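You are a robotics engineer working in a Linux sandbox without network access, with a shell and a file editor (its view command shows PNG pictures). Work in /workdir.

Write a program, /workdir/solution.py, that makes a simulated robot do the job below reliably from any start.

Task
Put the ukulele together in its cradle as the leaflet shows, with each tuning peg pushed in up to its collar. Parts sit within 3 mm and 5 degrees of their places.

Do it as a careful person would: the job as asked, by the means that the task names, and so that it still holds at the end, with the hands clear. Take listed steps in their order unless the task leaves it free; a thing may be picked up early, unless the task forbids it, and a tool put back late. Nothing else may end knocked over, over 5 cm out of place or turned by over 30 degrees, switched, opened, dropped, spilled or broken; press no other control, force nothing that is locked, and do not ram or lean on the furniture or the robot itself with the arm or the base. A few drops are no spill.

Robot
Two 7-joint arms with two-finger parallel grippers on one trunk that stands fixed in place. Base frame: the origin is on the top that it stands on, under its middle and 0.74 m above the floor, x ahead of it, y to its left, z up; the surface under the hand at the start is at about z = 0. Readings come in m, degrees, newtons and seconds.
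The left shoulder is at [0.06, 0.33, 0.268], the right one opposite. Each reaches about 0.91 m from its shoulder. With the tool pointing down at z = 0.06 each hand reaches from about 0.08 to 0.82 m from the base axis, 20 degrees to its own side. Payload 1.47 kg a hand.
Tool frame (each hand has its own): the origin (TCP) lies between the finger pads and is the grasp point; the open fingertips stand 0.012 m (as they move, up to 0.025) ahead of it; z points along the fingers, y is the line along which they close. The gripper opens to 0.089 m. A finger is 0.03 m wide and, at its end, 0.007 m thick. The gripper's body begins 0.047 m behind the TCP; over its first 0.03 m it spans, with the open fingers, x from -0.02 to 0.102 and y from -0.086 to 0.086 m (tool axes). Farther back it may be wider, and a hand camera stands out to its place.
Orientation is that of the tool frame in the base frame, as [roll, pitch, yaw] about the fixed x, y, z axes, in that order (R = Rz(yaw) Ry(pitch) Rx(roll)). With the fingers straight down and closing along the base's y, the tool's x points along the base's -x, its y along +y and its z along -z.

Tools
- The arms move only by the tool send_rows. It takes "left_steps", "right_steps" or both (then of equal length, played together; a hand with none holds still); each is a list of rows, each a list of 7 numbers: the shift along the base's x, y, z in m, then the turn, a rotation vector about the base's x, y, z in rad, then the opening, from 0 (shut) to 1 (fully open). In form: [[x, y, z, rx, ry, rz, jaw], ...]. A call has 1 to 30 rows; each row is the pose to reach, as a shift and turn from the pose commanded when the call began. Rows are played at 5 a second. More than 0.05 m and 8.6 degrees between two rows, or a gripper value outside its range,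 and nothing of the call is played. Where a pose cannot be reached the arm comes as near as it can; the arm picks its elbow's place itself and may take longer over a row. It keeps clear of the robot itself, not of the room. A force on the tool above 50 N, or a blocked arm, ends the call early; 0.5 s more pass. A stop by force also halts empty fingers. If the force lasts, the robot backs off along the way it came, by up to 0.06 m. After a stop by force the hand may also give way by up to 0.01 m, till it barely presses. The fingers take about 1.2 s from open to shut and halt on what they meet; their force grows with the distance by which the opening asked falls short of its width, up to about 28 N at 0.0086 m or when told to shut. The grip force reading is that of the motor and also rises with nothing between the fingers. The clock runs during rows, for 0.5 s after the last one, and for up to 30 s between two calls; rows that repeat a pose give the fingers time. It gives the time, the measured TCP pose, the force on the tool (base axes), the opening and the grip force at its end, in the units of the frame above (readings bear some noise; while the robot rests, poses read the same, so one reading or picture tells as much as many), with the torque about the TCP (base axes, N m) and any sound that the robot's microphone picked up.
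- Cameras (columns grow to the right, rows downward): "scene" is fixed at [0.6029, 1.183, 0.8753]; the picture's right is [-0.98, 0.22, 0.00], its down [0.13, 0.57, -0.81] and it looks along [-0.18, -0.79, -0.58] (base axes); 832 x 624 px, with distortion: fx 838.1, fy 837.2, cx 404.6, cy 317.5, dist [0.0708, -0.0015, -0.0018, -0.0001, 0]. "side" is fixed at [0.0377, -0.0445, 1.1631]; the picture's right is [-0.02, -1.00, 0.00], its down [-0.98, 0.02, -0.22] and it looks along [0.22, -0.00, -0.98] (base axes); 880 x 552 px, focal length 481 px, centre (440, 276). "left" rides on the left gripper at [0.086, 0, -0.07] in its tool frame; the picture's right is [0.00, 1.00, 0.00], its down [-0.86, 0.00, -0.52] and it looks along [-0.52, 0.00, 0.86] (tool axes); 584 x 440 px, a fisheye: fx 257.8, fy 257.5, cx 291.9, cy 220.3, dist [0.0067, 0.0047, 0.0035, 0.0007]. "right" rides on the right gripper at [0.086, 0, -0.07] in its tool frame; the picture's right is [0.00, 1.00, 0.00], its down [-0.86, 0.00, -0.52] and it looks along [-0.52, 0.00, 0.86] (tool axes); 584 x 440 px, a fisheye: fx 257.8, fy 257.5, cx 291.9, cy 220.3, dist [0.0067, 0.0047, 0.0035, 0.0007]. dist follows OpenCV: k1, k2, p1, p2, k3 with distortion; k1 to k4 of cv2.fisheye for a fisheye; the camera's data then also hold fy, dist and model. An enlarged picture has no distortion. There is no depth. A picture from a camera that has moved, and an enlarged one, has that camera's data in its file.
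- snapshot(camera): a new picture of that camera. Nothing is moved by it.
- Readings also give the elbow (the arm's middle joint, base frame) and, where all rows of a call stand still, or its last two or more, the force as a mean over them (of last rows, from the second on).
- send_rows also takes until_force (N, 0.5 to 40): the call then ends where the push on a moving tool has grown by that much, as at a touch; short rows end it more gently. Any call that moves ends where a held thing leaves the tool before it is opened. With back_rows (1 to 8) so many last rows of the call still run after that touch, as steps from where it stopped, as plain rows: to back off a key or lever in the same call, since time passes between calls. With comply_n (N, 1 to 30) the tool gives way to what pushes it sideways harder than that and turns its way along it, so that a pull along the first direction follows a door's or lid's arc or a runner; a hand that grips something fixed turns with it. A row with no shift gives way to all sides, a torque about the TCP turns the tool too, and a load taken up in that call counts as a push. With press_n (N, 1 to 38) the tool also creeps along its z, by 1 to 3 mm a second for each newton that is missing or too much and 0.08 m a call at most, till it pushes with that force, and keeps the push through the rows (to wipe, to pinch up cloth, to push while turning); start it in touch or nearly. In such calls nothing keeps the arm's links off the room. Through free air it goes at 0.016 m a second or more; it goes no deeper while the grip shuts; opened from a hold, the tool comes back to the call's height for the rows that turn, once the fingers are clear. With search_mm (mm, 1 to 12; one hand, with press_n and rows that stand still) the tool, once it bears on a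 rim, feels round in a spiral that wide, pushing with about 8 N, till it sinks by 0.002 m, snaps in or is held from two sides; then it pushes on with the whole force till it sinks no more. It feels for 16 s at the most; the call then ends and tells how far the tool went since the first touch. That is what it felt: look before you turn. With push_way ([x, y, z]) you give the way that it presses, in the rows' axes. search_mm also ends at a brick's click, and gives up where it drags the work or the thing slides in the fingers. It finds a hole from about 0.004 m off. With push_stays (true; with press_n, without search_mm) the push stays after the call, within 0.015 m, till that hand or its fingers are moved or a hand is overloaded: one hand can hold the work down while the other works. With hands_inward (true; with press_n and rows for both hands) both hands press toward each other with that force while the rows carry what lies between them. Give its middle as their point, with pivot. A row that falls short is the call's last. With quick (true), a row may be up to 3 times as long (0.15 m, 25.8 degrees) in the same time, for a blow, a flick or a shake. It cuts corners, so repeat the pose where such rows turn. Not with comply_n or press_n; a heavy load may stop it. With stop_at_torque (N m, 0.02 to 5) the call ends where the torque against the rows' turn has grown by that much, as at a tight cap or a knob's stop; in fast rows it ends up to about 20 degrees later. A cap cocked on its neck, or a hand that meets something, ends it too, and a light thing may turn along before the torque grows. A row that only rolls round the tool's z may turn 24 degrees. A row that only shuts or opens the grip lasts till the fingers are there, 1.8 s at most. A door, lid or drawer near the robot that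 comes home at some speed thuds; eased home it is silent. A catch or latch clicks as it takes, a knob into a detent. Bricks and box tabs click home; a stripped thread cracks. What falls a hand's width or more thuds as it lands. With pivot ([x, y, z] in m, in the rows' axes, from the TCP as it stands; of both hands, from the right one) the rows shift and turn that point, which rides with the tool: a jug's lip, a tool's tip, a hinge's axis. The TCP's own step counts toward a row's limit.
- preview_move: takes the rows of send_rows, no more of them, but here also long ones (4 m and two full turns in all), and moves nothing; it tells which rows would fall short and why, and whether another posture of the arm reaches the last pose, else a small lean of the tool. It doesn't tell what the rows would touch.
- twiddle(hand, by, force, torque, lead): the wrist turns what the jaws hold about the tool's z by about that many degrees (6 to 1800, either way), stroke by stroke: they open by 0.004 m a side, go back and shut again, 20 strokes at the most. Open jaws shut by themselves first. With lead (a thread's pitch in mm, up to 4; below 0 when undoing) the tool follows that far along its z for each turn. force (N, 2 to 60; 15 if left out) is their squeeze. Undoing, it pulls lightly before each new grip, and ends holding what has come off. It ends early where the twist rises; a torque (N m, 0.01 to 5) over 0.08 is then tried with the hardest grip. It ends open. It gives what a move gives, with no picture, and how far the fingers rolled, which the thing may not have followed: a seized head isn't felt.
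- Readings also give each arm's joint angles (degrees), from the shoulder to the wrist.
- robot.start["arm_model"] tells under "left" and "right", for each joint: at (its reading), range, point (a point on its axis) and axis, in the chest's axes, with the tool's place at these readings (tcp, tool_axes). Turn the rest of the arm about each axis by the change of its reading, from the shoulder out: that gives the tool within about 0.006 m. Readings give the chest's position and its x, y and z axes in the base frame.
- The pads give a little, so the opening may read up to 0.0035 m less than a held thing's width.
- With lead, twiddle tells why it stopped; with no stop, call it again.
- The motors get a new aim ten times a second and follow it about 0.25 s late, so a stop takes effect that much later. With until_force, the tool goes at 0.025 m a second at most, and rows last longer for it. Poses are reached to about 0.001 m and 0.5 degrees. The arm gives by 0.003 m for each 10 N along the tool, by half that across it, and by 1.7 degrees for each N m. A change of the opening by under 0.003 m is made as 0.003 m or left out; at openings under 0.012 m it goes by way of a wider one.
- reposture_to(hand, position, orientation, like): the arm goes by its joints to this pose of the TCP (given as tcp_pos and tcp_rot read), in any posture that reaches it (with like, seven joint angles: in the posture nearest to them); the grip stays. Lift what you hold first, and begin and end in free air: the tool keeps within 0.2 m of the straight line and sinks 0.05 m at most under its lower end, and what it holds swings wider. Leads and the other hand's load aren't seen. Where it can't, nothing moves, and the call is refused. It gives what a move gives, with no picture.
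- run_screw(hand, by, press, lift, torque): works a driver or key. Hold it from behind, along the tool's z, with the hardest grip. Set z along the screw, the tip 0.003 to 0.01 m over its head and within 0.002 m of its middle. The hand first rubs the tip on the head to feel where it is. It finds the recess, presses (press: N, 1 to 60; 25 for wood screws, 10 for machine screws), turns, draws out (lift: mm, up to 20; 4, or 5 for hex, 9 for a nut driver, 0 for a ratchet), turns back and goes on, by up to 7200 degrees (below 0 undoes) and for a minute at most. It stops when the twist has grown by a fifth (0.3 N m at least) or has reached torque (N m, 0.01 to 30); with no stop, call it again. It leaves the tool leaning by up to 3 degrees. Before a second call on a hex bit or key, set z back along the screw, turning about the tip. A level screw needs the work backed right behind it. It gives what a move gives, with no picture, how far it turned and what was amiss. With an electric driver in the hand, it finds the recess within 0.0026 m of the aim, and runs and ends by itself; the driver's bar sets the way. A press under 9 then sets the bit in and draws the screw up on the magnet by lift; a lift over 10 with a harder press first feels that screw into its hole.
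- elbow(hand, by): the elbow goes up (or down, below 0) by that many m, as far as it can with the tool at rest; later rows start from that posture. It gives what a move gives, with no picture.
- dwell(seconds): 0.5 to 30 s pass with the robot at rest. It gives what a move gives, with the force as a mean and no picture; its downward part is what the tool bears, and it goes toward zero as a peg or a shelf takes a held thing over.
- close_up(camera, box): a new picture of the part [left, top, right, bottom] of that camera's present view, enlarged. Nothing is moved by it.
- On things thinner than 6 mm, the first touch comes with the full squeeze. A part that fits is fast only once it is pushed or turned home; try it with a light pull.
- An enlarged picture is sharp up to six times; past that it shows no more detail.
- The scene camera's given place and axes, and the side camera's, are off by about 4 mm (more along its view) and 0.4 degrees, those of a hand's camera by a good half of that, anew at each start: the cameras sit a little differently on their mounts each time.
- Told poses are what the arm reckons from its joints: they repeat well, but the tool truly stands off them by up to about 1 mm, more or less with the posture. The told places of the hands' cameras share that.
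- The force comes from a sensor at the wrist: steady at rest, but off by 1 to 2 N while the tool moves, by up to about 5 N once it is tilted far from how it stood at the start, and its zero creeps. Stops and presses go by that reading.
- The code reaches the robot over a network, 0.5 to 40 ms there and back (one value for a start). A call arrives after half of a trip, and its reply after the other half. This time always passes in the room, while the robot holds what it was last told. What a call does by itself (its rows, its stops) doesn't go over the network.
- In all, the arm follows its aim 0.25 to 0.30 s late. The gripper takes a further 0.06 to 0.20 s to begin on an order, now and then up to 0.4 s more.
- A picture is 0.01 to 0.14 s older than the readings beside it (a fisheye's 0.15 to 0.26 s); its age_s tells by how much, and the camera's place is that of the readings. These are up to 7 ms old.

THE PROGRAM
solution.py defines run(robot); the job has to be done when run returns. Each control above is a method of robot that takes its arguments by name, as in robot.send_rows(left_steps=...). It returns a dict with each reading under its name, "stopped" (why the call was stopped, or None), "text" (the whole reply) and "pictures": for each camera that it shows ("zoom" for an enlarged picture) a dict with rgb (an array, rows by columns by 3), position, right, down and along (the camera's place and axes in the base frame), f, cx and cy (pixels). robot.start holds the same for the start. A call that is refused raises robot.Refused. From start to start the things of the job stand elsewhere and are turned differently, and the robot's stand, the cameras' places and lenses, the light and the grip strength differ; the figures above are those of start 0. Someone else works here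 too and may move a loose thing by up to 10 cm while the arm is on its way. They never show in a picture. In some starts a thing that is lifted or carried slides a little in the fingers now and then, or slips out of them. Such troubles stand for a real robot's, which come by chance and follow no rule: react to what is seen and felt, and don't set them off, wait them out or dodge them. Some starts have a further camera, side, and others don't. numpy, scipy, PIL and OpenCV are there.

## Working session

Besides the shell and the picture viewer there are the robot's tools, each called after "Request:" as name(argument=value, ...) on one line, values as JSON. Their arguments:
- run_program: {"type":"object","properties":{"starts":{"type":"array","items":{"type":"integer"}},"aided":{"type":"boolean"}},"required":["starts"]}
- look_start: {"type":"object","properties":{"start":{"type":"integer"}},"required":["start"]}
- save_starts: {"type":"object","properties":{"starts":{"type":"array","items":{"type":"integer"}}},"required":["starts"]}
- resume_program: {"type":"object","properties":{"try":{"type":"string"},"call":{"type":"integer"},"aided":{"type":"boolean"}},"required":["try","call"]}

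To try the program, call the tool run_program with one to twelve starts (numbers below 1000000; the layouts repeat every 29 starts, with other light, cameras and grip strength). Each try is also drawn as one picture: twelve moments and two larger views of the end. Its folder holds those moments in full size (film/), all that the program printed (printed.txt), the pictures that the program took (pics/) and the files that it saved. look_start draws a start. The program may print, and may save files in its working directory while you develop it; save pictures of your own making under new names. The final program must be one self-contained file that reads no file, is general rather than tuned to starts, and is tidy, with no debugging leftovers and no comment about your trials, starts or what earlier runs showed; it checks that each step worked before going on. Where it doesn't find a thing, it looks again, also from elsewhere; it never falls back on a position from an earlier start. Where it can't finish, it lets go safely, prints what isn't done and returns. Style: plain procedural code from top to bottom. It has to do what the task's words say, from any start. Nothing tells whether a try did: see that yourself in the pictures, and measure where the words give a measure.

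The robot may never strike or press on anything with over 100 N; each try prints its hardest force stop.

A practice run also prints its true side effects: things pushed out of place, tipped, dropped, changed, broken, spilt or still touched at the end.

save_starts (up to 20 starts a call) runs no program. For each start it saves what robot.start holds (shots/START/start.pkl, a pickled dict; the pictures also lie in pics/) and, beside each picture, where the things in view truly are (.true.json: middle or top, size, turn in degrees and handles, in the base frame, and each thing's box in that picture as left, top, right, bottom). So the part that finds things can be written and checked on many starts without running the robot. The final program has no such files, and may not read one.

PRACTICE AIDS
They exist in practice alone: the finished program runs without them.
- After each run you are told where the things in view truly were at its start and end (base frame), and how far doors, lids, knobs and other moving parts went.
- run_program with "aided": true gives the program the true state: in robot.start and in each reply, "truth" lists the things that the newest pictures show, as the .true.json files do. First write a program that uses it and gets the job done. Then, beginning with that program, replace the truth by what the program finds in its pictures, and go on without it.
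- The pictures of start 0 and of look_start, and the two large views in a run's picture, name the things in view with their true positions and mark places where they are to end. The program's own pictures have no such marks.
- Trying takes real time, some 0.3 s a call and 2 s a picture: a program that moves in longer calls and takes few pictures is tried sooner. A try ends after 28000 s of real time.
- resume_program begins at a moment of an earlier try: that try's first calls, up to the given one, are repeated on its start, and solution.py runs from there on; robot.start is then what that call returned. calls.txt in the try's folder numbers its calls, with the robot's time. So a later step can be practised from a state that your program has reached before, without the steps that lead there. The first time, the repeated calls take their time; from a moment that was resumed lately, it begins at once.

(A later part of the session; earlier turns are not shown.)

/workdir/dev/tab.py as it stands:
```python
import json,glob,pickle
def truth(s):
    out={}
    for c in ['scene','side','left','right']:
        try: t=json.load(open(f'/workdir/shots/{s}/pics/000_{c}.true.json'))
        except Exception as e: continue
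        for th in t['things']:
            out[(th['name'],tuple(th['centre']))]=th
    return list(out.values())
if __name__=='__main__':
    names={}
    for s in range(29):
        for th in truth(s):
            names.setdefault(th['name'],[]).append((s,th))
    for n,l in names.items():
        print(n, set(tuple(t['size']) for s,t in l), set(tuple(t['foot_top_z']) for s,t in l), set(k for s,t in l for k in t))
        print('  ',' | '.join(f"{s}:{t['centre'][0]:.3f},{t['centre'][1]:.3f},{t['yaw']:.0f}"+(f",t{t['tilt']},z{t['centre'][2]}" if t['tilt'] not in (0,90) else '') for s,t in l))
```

View /workdir/tmp/a.png

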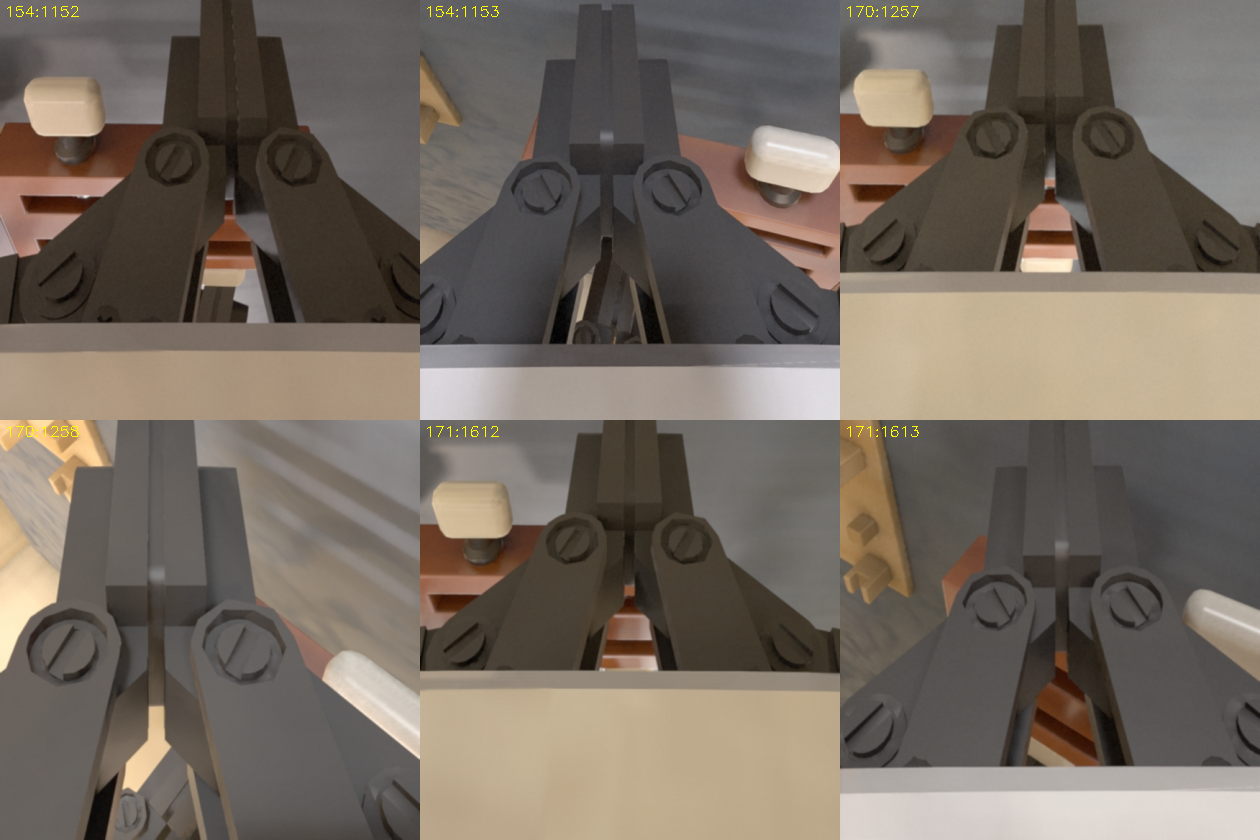

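```bash
cd /workdir/dev; awk '/plan saddle/{f=1} f; /RESULT saddle/{if(++n==2) exit}' ../runs/024_start159/dbg.txt | grep -v "resting\|sight\|SAYS" | sed 's/\(\.[0-9]\)[0-9]/\1/g' | cut -c1-110 | awk 'NR<22 || /TROUBLE|RESULT|plan|held/' | head -50
```

```text
[353] plan saddle right True 4.4 2.1 4 13.0 [0.0 0.0 18.5][180.0 0.0 180.0] [73.0 16.0 3.0 133.0 -31.0 33.0 80
[365] locate saddle 0.8 [202.9 101.1 20.2][-4.1 -13.8 23.3] moved [2.5 3.4]
[365] plan saddle right True 4.2 1.9 4 13.0 [0.0 0.0 16.5][180.0 0.0 -0.0] [72.0 15.0 3.0 136.0 -32.0 28.0 80.
[370] grasped 4.1 4 [0.6 0.1 -0.2]
[372] held 0.9 [0.8 0.4 -2.3 -1.0 -1.9 0.4]
[388] fed 7.5 of 6 [0.0 -0.0 7.4 -0.0 0.0 0.0]
[389] felt 7.5 [0.3 -0.8 3.0]
[391] seen 6.2 [0.5 -0.4 5.7 0.2 1.5 0.0]
[400] fed 6.1 of 6 [0.3 0.6 6.1 0.1 0.1 0.1]
[401] felt 6.1 [0.7 -0.7 2.5]
[403] seen 6.1 [1.3 -0.2 6.1 -1.0 -0.0 0.4]
[412] fed 6.5 of 6 [0.5 0.7 6.4 0.0 0.1 0.0]
[413] felt 6.3 [1.0 -0.9 2.7]
[415] seen 6.4 [1.4 0.4 6.4 0.4 -0.2 0.1]
[424] fed 9.7 of 6 [0.0 0.5 9.6 0.1 -0.1 -0.2]
[425] felt 8.5 [0.9 -2.7 4.2]
[427] seen 7.9 [0.9 -0.2 7.9 0.0 0.0 -0.0]
[436] fed 6.1 of 6 [0.0 0.3 6.0 0.1 0.2 0.1]
[437] felt 3.9 [0.9 -1.3 1.0]
[439] seen 5.9 [0.7 -0.1 5.3 -0.0 1.8 0.0]
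[440] TROUBLE the saddle does not go in @ install/lower_in
[453] plan saddle right True 4.3 2.3 4 13.0 [5.0 -0.0 18.5][180.0 0.0 -0.0] [79.0 14.0 -4.0 135.0 -27.0 28.0 7
[461] plan saddle right True 4.3 2.0 4 13.0 [5.0 -0.0 16.5][180.0 0.0 -0.0] [71.0 15.0 4.0 135.0 -31.0 28.0 80
[468] held 0.3 [-0.8 0.5 0.0 -0.4 -1.0 0.2]
[536] TROUBLE the saddle does not go in @ install/lower_in
[549] plan saddle right True 4.4 2.3 4 13.0 [5.0 -0.0 18.5][180.0 0.0 -0.0] [71.0 15.0 4.0 135.0 -31.0 28.0 80
[557] plan saddle right True 3.8 2.3 4 13.0 [5.0 -0.0 18.5][180.0 0.0 -0.0] [78.0 15.0 -4.0 135.0 -25.0 27.0 8
[564] held 0.4 [-0.4 -0.0 -0.1 0.1 -0.2 -0.0]
[635] TROUBLE the saddle does not go in @ install/lower_in
[648] plan saddle right True 4.4 2.1 4 13.0 [0.0 0.0 18.5][180.0 0.0 180.0] [81.0 15.0 -6.0 136.0 -24.0 26.0 8
[656] plan saddle right True 3.9 2.1 4 13.0 [0.0 0.0 18.5][180.0 0.0 -0.0] [75.0 17.0 -3.0 132.0 1.0 31.0 60.0
[663] held 0.9 [0.5 0.5 -2.1 1.3 -2.6 0.2]
[731] TROUBLE the saddle does not go in @ install/lower_in
[744] plan saddle right True 4.4 2.1 4 13.0 [0.0 0.0 18.5][180.0 0.0 180.0] [76.0 17.0 -3.0 132.0 2.0 31.0 -12
[752] plan saddle right True 3.8 2.1 4 13.0 [0.0 0.0 18.5][180.0 0.0 180.0] [78.0 16.0 -5.0 132.0 3.0 31.0 -12
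[759] held 0.9 [-0.5 -0.2 -1.1 -0.7 -2.7 -0.0]
[821] RESULT saddle 1.7 [0.2 -0.3 1.6 -0.1 -0.2 -0.1]
[821] TROUBLE the saddle is not home @ install
[840] RESULT saddle 1.2 [0.6 -0.3 1.2 0.7 -0.0 -0.1]
```

```bash
cd /workdir/dev; grep -n "sight" ../runs/024_start159/dbg.txt | awk -F'[][]' '$2>372 && $2<404' | cut -c1-150; sed -n '/__main__/,$p' show.py; python show.py 24 159:403; grep -h "RESULT bridge\|examined bridge" ../runs/024_start159/dbg.txt; for f in ../runs/02[34]_start*/dbg.txt; do awk '/plan saddle/{f=1} f&&/\] fed/{n++} f&&/\] felt/{m++} /RESULT saddle/{printf "%s:%d/%d ", substr(FILENAME,18,3), n,m; exit}' $f; done
```

```text
117:[377] sight 1 [0.69 0.96] host [-2.09 -0.24 -1.86 -0.15 -0.08 -0.12] part [0.72 0.13 0.85 -0.02 1.11 0.11]
118:[383] sight 2 [0.48 0.64] host [-0.13 -0.19 0.0 0.03 0.04 0.02] part [0.26 -0.15 -0.37 0.34 -2.25 0.44]
119:[386] sight 2 [0.43 0.69] host [-0.15 0.04 0.08 0.01 0.02 0.03] part [-1.04 0.13 -0.2 0.31 -7.05 -0.07]
123:[391] sight 2 [0.36 0.82] host [-0.06 -0.25 0.06 0.0 0.03 0.01] part [0.61 -0.06 -1.7 0.35 1.41 -0.0]
125:[395] sight 2 [0.53 0.76] host [0.0 0.02 -0.0 0.02 0.04 0.03] part [-0.73 -0.07 -0.75 -0.23 4.01 0.1]
126:[398] sight 2 [0.44 0.8] host [0.03 0.04 0.01 -0.0 0.02 0.03] part [1.09 -0.18 -0.38 -0.37 -0.19 0.53]
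130:[403] sight 2 [0.43 0.82] host [-0.02 0.08 -0.03 -0.0 0.03 0.03] part [1.5 0.09 -0.0 -1.2 -0.14 0.39]
if __name__=='__main__':
    n=int(sys.argv[1]);ims=[];lab=[]
    for a in sys.argv[2:]:
        s,calls=a.split(':');s=int(s);E=list(entries(n,s))
        for c in calls.split(','):
            raw=c.endswith('r');c=int(c.rstrip('r'));e=[x for x in E if x.call==c]
            for v in (e[0].views() if e else [loadview(n,s,c,None)]):
                ims.append(draw(v,[] if raw else [(x.model,x.pose) for x in e],screens=[(x.model,x.pose) for x in e]+([q for q in e[0].screens if all(q[0] is not x.model for x in e)] if e else [])));lab.append(f'{s}:{v.i}')
    k=len(ims);sheet(ims,min(k,3) if k<=6 else 4 if k<=12 else 6,500 if k<=6 else 400 if k<=12 else 300,labels=lab)
[353] RESULT bridge -0.07 [0.34 0.05 -0.21 -0.11 0.27 0.06]
[852] examined bridge True -0.91 [-0.04 -0.72 -1.0 1.3 -0.18 -0.31]
[1557] examined bridge True -0.37 [-0.13 -0.36 -0.57 1.11 -0.42 -0.26]
116:2/1 117:2/0 118:12/1 120:2/1 124:2/0 125:2/0 128:2/0 129:2/0 154:2/1 159:26/23 165:9/1 167:9/0 170:2/0 171:10/1 172:2/0 
```

View /workdir/tmp/a.png

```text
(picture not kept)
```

```bash
cd /workdir/dev; F='s/\(\.[0-9]\)[0-9]/\1/g;s/\.0\([] ]\)/\1/g'; for s in 172 159; do grep -v resting ../runs/024_start$s/dbg.txt | grep -B3 -A2 "fingers missed" | sed "$F" | cut -c1-110; done; echo 165; grep -v resting ../runs/024_start165/dbg.txt | grep -B2 "TROUBLE" | sed "$F" | cut -c1-150 | head -28
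```

```text
[435] locate saddle 0.7 [374.7 11.3 2.5][90 0 87.6] moved [0.9 2.2]
[435] plan saddle right ends 8 4.4 39 48 [0 24.4 -18][90 90 0] [50 19 -3 130 2 31 48]
[440] grasped 0 39 [0 0.9 3.8]
[442] TROUBLE the fingers missed the saddle @ install/fetch/pick_up/grasp/close_on
[446] plan saddle right ends 8.4 4.4 39 48 [0 24.4 -18][90 90 0] [50 19 -3 130 2 31 48]
[454] locate saddle 0.8 [374.5 14.6 2.4][90 -0 87] moved [3.3 0.6]
[454] plan saddle right ends 10.6 5.3 39 43 [0 23.9 -23][90 90 0] [51 20 -4 128 3 31 48]
[459] grasped 0 39 [-0.2 -0.7 4.7]
[461] TROUBLE the fingers missed the saddle @ install/fetch/pick_up/grasp/close_on
[465] plan saddle right ends 11 5.3 39 43 [0 23.9 -23][90 90 0] [51 20 -4 128 3 31 48]
[473] locate saddle 0.7 [374.5 8.8 1.9][89.9 -0 87] moved [5.8 0]
[907] locate fretboard 0.7 [479.9 208.1 20.5][-0.1 -0.6 -89.6] moved [0.7 0.6]
[907] plan fretboard right True 2.9 1.3 40.7 49.7 [0 0 20.4][180 0 -0] [55 56 -4 63 4 62 140]
[912] grasped 0 40.7 [0.6 -0.8 4.2]
[914] TROUBLE the fingers missed the fretboard @ install/fetch/pick_up/grasp/close_on
[918] plan fretboard right True 3.3 1.3 40.7 49.7 [0 0 20.4][180 0 -0] [55 56 -4 63 4 62 140]
[926] locate fretboard 0.8 [507.7 211.2 14.8][0 4.4 -82.3] moved [28.4 8.9]
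165
[397] plan bridge right True 2.4 1.3 24 33 [0 0 19.2][180 0 -0] [34 22 2 125 -2 33 72]
[400] SAYS stopped in row 3 (right hand): touch
[401] TROUBLE the fingers met something beside the bridge @ install/fetch/pick_up/grasp/close_on
--
[413] plan bridge right True 2.5 1.3 24 33 [0 0 19.2][180 0 -0] [34 22 3 125 -2 33 -108]
[416] SAYS stopped in row 4 (right hand): touch
[417] TROUBLE the fingers met something beside the bridge @ install/fetch/pick_up/grasp/close_on
--
[518] plan string guide
[533] locate string guide 0.4 [227.3 -1.6 4.1][90 0 -0.3] moved [17.8 1]
[533] TROUBLE the string guide is not where it was seen @ install/fetch/pick_up/locate/miss
--
[719] grasped 6.4 6 [-0.6 0.1 -0.1]
[721] held 0.3 [-3 -0 2.6 -0 -0 0]
[721] TROUBLE the string guide does not sit in the fingers as it should @ install/fetch/pick_up/grasp
--
[1396] sight 1 [0.7 0.8] host [-0.2 -0 -0.2 -0 0 0] part [-0.1 -0.2 -0.1 -0.3 -0.1 -0]
[1398] stance right 7.7 [20 -11.4 11][-135 16 0] [11 -49 67 162 9 78 -124]
[1399] TROUBLE the right arm has no clear way @ install/start_peg/stand_against/travel/fly/route/balk
--
[1434] sight 1 [0.8 0.9] host [-0.5 -0.3 -0.5 0 0.1 -0] part [0.1 -0.1 0.3 -0.1 -0.2 0]
[1436] stance right 7.9 [21.2 -11.4 11][157.9 42.8 -105.4] [12 -47 66 163 8 77 -32]
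[1437] TROUBLE the right arm has no clear way @ install/start_peg/stand_against/travel/fly/route/balk
--
[1621] locate rosette 0.7 [268.4 79.8 66.6][-0.4 1.3 -105.1] moved [0.4 0.5]
[1621] plan rosette
[1621] TROUBLE there is no grip on the rosette @ install/fetch/pick_up/miss
--
```

```bash
cd /workdir/dev; python - <<'E'
from tab import truth
for l,n in (14,'fret'),(20,'bridge'):
    print([t for t in truth(l) if n in t['name']])
print([[t for t in truth(l) if 'fretboard' in t['name']][0]['foot_top_z'][1] for l in range(29)])
E
grep "bridge" ../runs/024_start165/dbg.txt | head -12 | cut -c1-110 | grep -v plan; python show.py 24 159:907,926 165:397
```

```text
[{'name': 'fretboard', 'centre': [0.48, 0.209, 0.017], 'size': [0.202, 0.045, 0.006], 'yaw': -90.0, 'tilt': 0, 'foot_top_z': [0.014, 0.02], 'box': [533, 151, 586, 183]}]
[{'name': 'ukulele bridge', 'centre': [0.451, -0.042, 0.005], 'size': [0.024, 0.072, 0.009], 'yaw': -124.0, 'tilt': 0, 'foot_top_z': [0.0, 0.009], 'box': [480, 174, 508, 207]}]
[0.02, 0.02, 0.02, 0.02, 0.02, 0.02, 0.02, 0.02, 0.02, 0.02, 0.02, 0.02, 0.02, 0.02, 0.02, 0.02, 0.02, 0.02, 0.02, 0.02, 0.02, 0.02, 0.02, 0.02, 0.02, 0.02, 0.02, 0.02, 0.02]
[67] found bridge [(0.79, [450.0, -42.0, 5.0]), (0.19, [344.0, -446.0, 3.0]), (0.17, [316.0, 200.0, 7.0])]
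[397] locate bridge 0.7 [450.87 -41.42 8.55][-0.01 0.02 145.61] moved [1.07 2.79]
[401] TROUBLE the fingers met something beside the bridge @ install/fetch/pick_up/grasp/close_on
[413] locate bridge 0.77 [450.77 -41.72 7.97][-0.01 -0.02 145.75] moved [0.66 0.14]
[417] TROUBLE the fingers met something beside the bridge @ install/fetch/pick_up/grasp/close_on
[429] locate bridge 0.77 [450.55 -41.63 8.07][-0.01 -0.01 145.73] moved [0.26 0.03]
```

View /workdir/tmp/a.png

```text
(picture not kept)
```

```bash
cd /workdir/dev; sed -n 32,126p ../src/d_look.py; cat u7.py; grep -A12 "def edge_score" ../src/d_fit.py; grep -A14 "def turned" ../src/b_shape.py; grep "found rosette\|still there\|closer" ../runs/024_start172/dbg.txt | tail -22 | head -6 | cut -c1-150; cat ed.py
```

```text
def plan_of(kind, lie):
    """A thing's plan view in complex numbers: its height, edge points with their weights, and its coloured patch.

    Beyond the thing's ends the weights are reversed, since its long edges must stop there.
    """
    model = kind.model
    first, second = model.first @ lie[2, :3], model.second @ lie[2, :3]
    edge, way = apply(lie, model.point), model.way @ lie[:3, :3].T
    shown = np.where(model.smooth, first * second < 1e-6, np.maximum(first, second) > 0.1) & (np.abs(way[:, 2]) < 0.7)
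    height = np.median(edge[shown, 2])
    shown &= np.abs(edge[:, 2] - height) < 8 * MM
    edge, way, patch = edge[shown, :2] @ [1, 1j], way[shown, :2] @ [1, 1j], apply(lie, kind.patch)[:, :2] @ [1, 1j]
    running = np.cumsum(np.sum(np.abs((way[:, None] / way).real) > 0.9, axis=1) ** -0.6)
    chosen = np.searchsorted(running, np.linspace(0, running[-1], 48, endpoint=False))
    lengthwise = chosen[np.abs(way[chosen].real) > 0.95][::2]
    beyond = [end + 1j * edge[lengthwise].imag for end in (edge.real.min() - 6 * MM, edge.real.max() + 6 * MM)]
    weights = np.r_[-way[chosen] ** 2, np.full(2 * len(lengthwise), 0.7)] / len(chosen)
    return height, np.concatenate([edge[chosen], *beyond]), weights, patch


def sightings(kind, lie, view):
    """Likely poses of a thing that lies so, from the match of its plan view with one picture, as (merit, pose)."""
    height, edge, weights, patch = plan_of(kind, lie)
    cell, anchor = np.clip(kind.size / 90, 1.3 * MM, 3 * MM), patch[len(patch) // 2]
    corner, colours, seen = laid_flat(view, height, cell)
    border = int((1.3 * kind.size + 6 * MM) / cell)
    field = np.pad(seen * edge_field(colours), border)
    alike = np.pad(np.max([likeness(view, colours, colour) for colour in kind.colours], axis=0), border)
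    promise = (alike * np.minimum(cv2.blur(np.abs(field), (border // 5, border // 5)), 0.4)).ravel()
    seeds = np.flatnonzero(promise > 0.1)
    best, angle = np.zeros(alike.size, np.float32), np.zeros(alike.size)
    upright = sum((lie @ twin @ inv(lie))[2, 2] > 0.9 for twin in kind.twins)
    for yaw in np.arange(0, 360 / upright, np.clip(cell / kind.size * 200, 2, 7.5)):
        spin = np.exp(1j * yaw * DEG)
        steps = [np.round((places - anchor) * spin / cell) for places in (patch[::2], edge)]
        inside, rim = [(step.imag * alike.shape[1] + step.real).astype(int) for step in steps]
        stencil = np.conj(weights * spin ** 2).astype(np.complex64)
        tried = seeds[(field.take(seeds[:, None] + rim[::5]) @ stencil[::5]).real > 0.04]
        merit = (field.take(tried[:, None] + rim) @ stencil).real + 0.5 * alike.take(tried[:, None] + inside).mean(axis=1)
        better = merit > best[tried]
        best[tried[better]], angle[tried[better]] = merit[better], yaw
    peaks = np.flatnonzero((best == cv2.dilate(best.reshape(alike.shape), np.ones((7, 7))).ravel()) & (best > 0.55))
    places = corner + cell * (np.c_[peaks % alike.shape[1], peaks // alike.shape[1]] - border)
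    return [(best[peak], shift(*place) @ turn("z", angle[peak]) @ shift(-anchor.real, -anchor.imag) @ lie)
            for peak, place in zip(peaks, places)]


def views_of(point, views, screens):
    """The views that show a point, the closest first."""
    showing = [view for view in views if in_picture(view, pixels(view, point), 12)
               and not hidden_by([*view.screens, *screens], view.pose[:3, 3], point[None])[0]]
    return sorted(showing, key=lambda view: norm(point - view.pose[:3, 3]) / view.f)


def colour_score(kind, pose, views):
    """How well each of the thing's colours shows in the view that suits it best."""
    patches = [(view, colours_at(view.image, pixels(view, apply(pose, kind.patch))[None])) for view in views]
    return np.prod([max(likeness(view, patch, colour).mean() for view, patch in patches) for colour in kind.colours])


def unexplained(view, screens):
    """The view with the edges of known things struck out."""
    rest = view.open.copy()
    for model, pose in screens:
        index = visible_edges(model, pose, view, [screen for screen in screens if screen[1] is not pose])
        columns, rows = np.round(pixels(view, apply(pose, model.point[index]))).astype(int).T
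        rest[rows, columns] = 0
    return altered(view, open=cv2.erode(rest, np.ones((5, 5))), fields={})


def search(kind, views, screens, floors=(0,), tries=60):
    """The places where the pictures may show a thing of this kind, best first, as (score, pose)."""
    views = [unexplained(view, screens) for view in views]
    seen = [(merit, pose, view) for view in views for lie in kind.lies for floor in floors
            for merit, pose in sightings(kind, shift_mm(z=floor) @ lie, view)]
    checked, found = [], []
    for _, pose, view in sorted(seen, key=lambda entry: -entry[0]):
        patch = apply(pose, kind.patch)
        top = np.r_[patch.mean(axis=0)[:2], patch[:, 2].max() + 3 * MM]
        if len(checked) == tries or any(np.abs(patch - other).max() < 3 * MM for other in checked):
            continue
        if views_of(top, [view], screens):
            checked.append(patch)
            near = views_of(top, views, screens)
            guess = rough_fit(guess_of(kind.model, pose, spread((3, 3, 5), (8, 8, 3))), near[:4], screens, rounds=8)
            pose, score = guess.pose, guess.score
            sunk = max(0, -apply(pose, kind.hull)[:, 2].min() / MM - 3)
            found.append((score * (min(len(near), 3) / 3 * colour_score(kind, pose, near)) ** 0.25 - 0.03 * sunk, pose))
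    distinct = []
    for score, pose in sorted(found, key=lambda entry: -entry[0]):
        if all(norm(apply(pose, kind.middle) - apply(other, kind.middle)) > 18 * MM for _, other in distinct):
            distinct.append((score, pose))
    return distinct


import sys;sys.argv.append('-v')
import mock,show
from u4 import *
import show
cell,t=state(2,9)
G=dict(vars(mock))
for f in sorted(glob.glob('/workdir/src/[e-z]*.py')): exec(compile(open(f).read(),f,'exec'),G)
E=[e for e in show.entries(23,118) if e.name=='peg' and e.tag in('part','review')]
print([(e.call,e.tag) for e in E][:9],[(e.call,e.tag) for e in E][-6:])
e=E[5];V=e.views();peg=cell.parts[8];peg.pose=e.pose
G['circle_over']=lambda *a:V;G['picture']=lambda cell,arm,*a:V[arm is cell.arms[0]]
t0=time.time();G['examine'](cell,[peg]);print(time.time()-t0)
G['sight_seat'](cell,cell.arms,peg)
G['dbg']=lambda *a:None
G['squeeze'](cell,cell.arms[0],peg,7,25)
G['dbg']=dbg
S=[e for e in show.entries(23,118) if e.name=='saddle' and e.tag=='locate'][0];V=S.views();s=cell.parts[5];s.pose=shift(.02)@S.pose;s.strayed=True;s.fitted=False
cell.parts[1].pose=shift(1,1,1)
G['find_again'](cell,s);print(gap(s.pose,S.pose))
cell.misses+=[('saddle',centre_of(s))]*3;s.strayed=True;G['find'](cell,[s],V)
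def edge_score(model, pose, views, screens=()):
    """The share of the model's visible edges that the pictures confirm; edges of a rare direction count more."""
    confirmed, expected = 0.0, 0.0
    for view in views:
        index = visible_edges(model, pose, view, screens)
        if len(index):
            _, _, offset, clarity, pixel = find_edges(model, pose, view, index, 0.5 * MM)
            confirmed += model.weight[index] @ (clarity * np.exp(-(offset / np.maximum(0.4 * MM, 1.1 * pixel)) ** 2))
            expected += model.weight[index].sum()
    return confirmed / max(expected, 40)


def altered(record, **changes):
def turned(profile, centre=(0, 0, 0), axis=2, sides=20, drawn=True):
    """A convex piece as from a lathe; the profile lists (radius, place along the axis)."""
    rims = [circle(radius, centre + along * np.eye(3)[axis], axis, sides) for radius, along in profile]
    return solid(np.vstack(rims), drawn)


def thinned(points, spacing):
    return points[np.unique(np.round(points / spacing).astype(int), axis=0, return_index=True)[1]]


def model_of(pieces, spacing=1.0):
    """Join pieces into a model: points along all edges, the solids that hide them, and a skin of points."""
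    samples = []
    for a, b, first, second, light in (edge for piece in pieces for edge in piece.edges):
        count = max(1, int(norm(b - a) / (spacing * MM)))
[1415] found rosette [(0.55, [295.0, 138.0, 67.0])]
[1427] closer 0.32 0.31 [292.34 138.43 73.15][5.58 4.48 13.99]
[1441] still there? 0.17 [7.42 1.54]
[1441] found rosette [(0.53, [293.0, 139.0, 67.0]), (0.09, [320.0, 25.0, 70.0])]
[1453] closer 0.32 0.31 [292.38 138.76 73.64][3.77 4.64 14.82]
[1493] found rosette [(0.55, [292.0, 138.0, 61.0])]
import re,glob
def sub(a,b):
    P=[p for p in glob.glob('/workdir/src/*.py') if a in open(p).read()];assert len(P)==1,(a,P)
    s=open(P[0]).read();assert s.count(a)==1,(a,s.count(a));open(P[0],'w').write(s.replace(a,b))
def fn(name,new):
    """replace (or with new='' delete) a top-level function"""
    for p in glob.glob('/workdir/src/*.py'):
        s=open(p).read();m=re.search(r'^def %s\(.*?(^\n\n|\Z)'%name,s,re.S|re.M)
        if m:
            open(p,'w').write(s[:m.start()]+(new.strip('\n')+'\n'+m.group(1) if new else '')+s[m.end():]);return
    raise KeyError(name)
```

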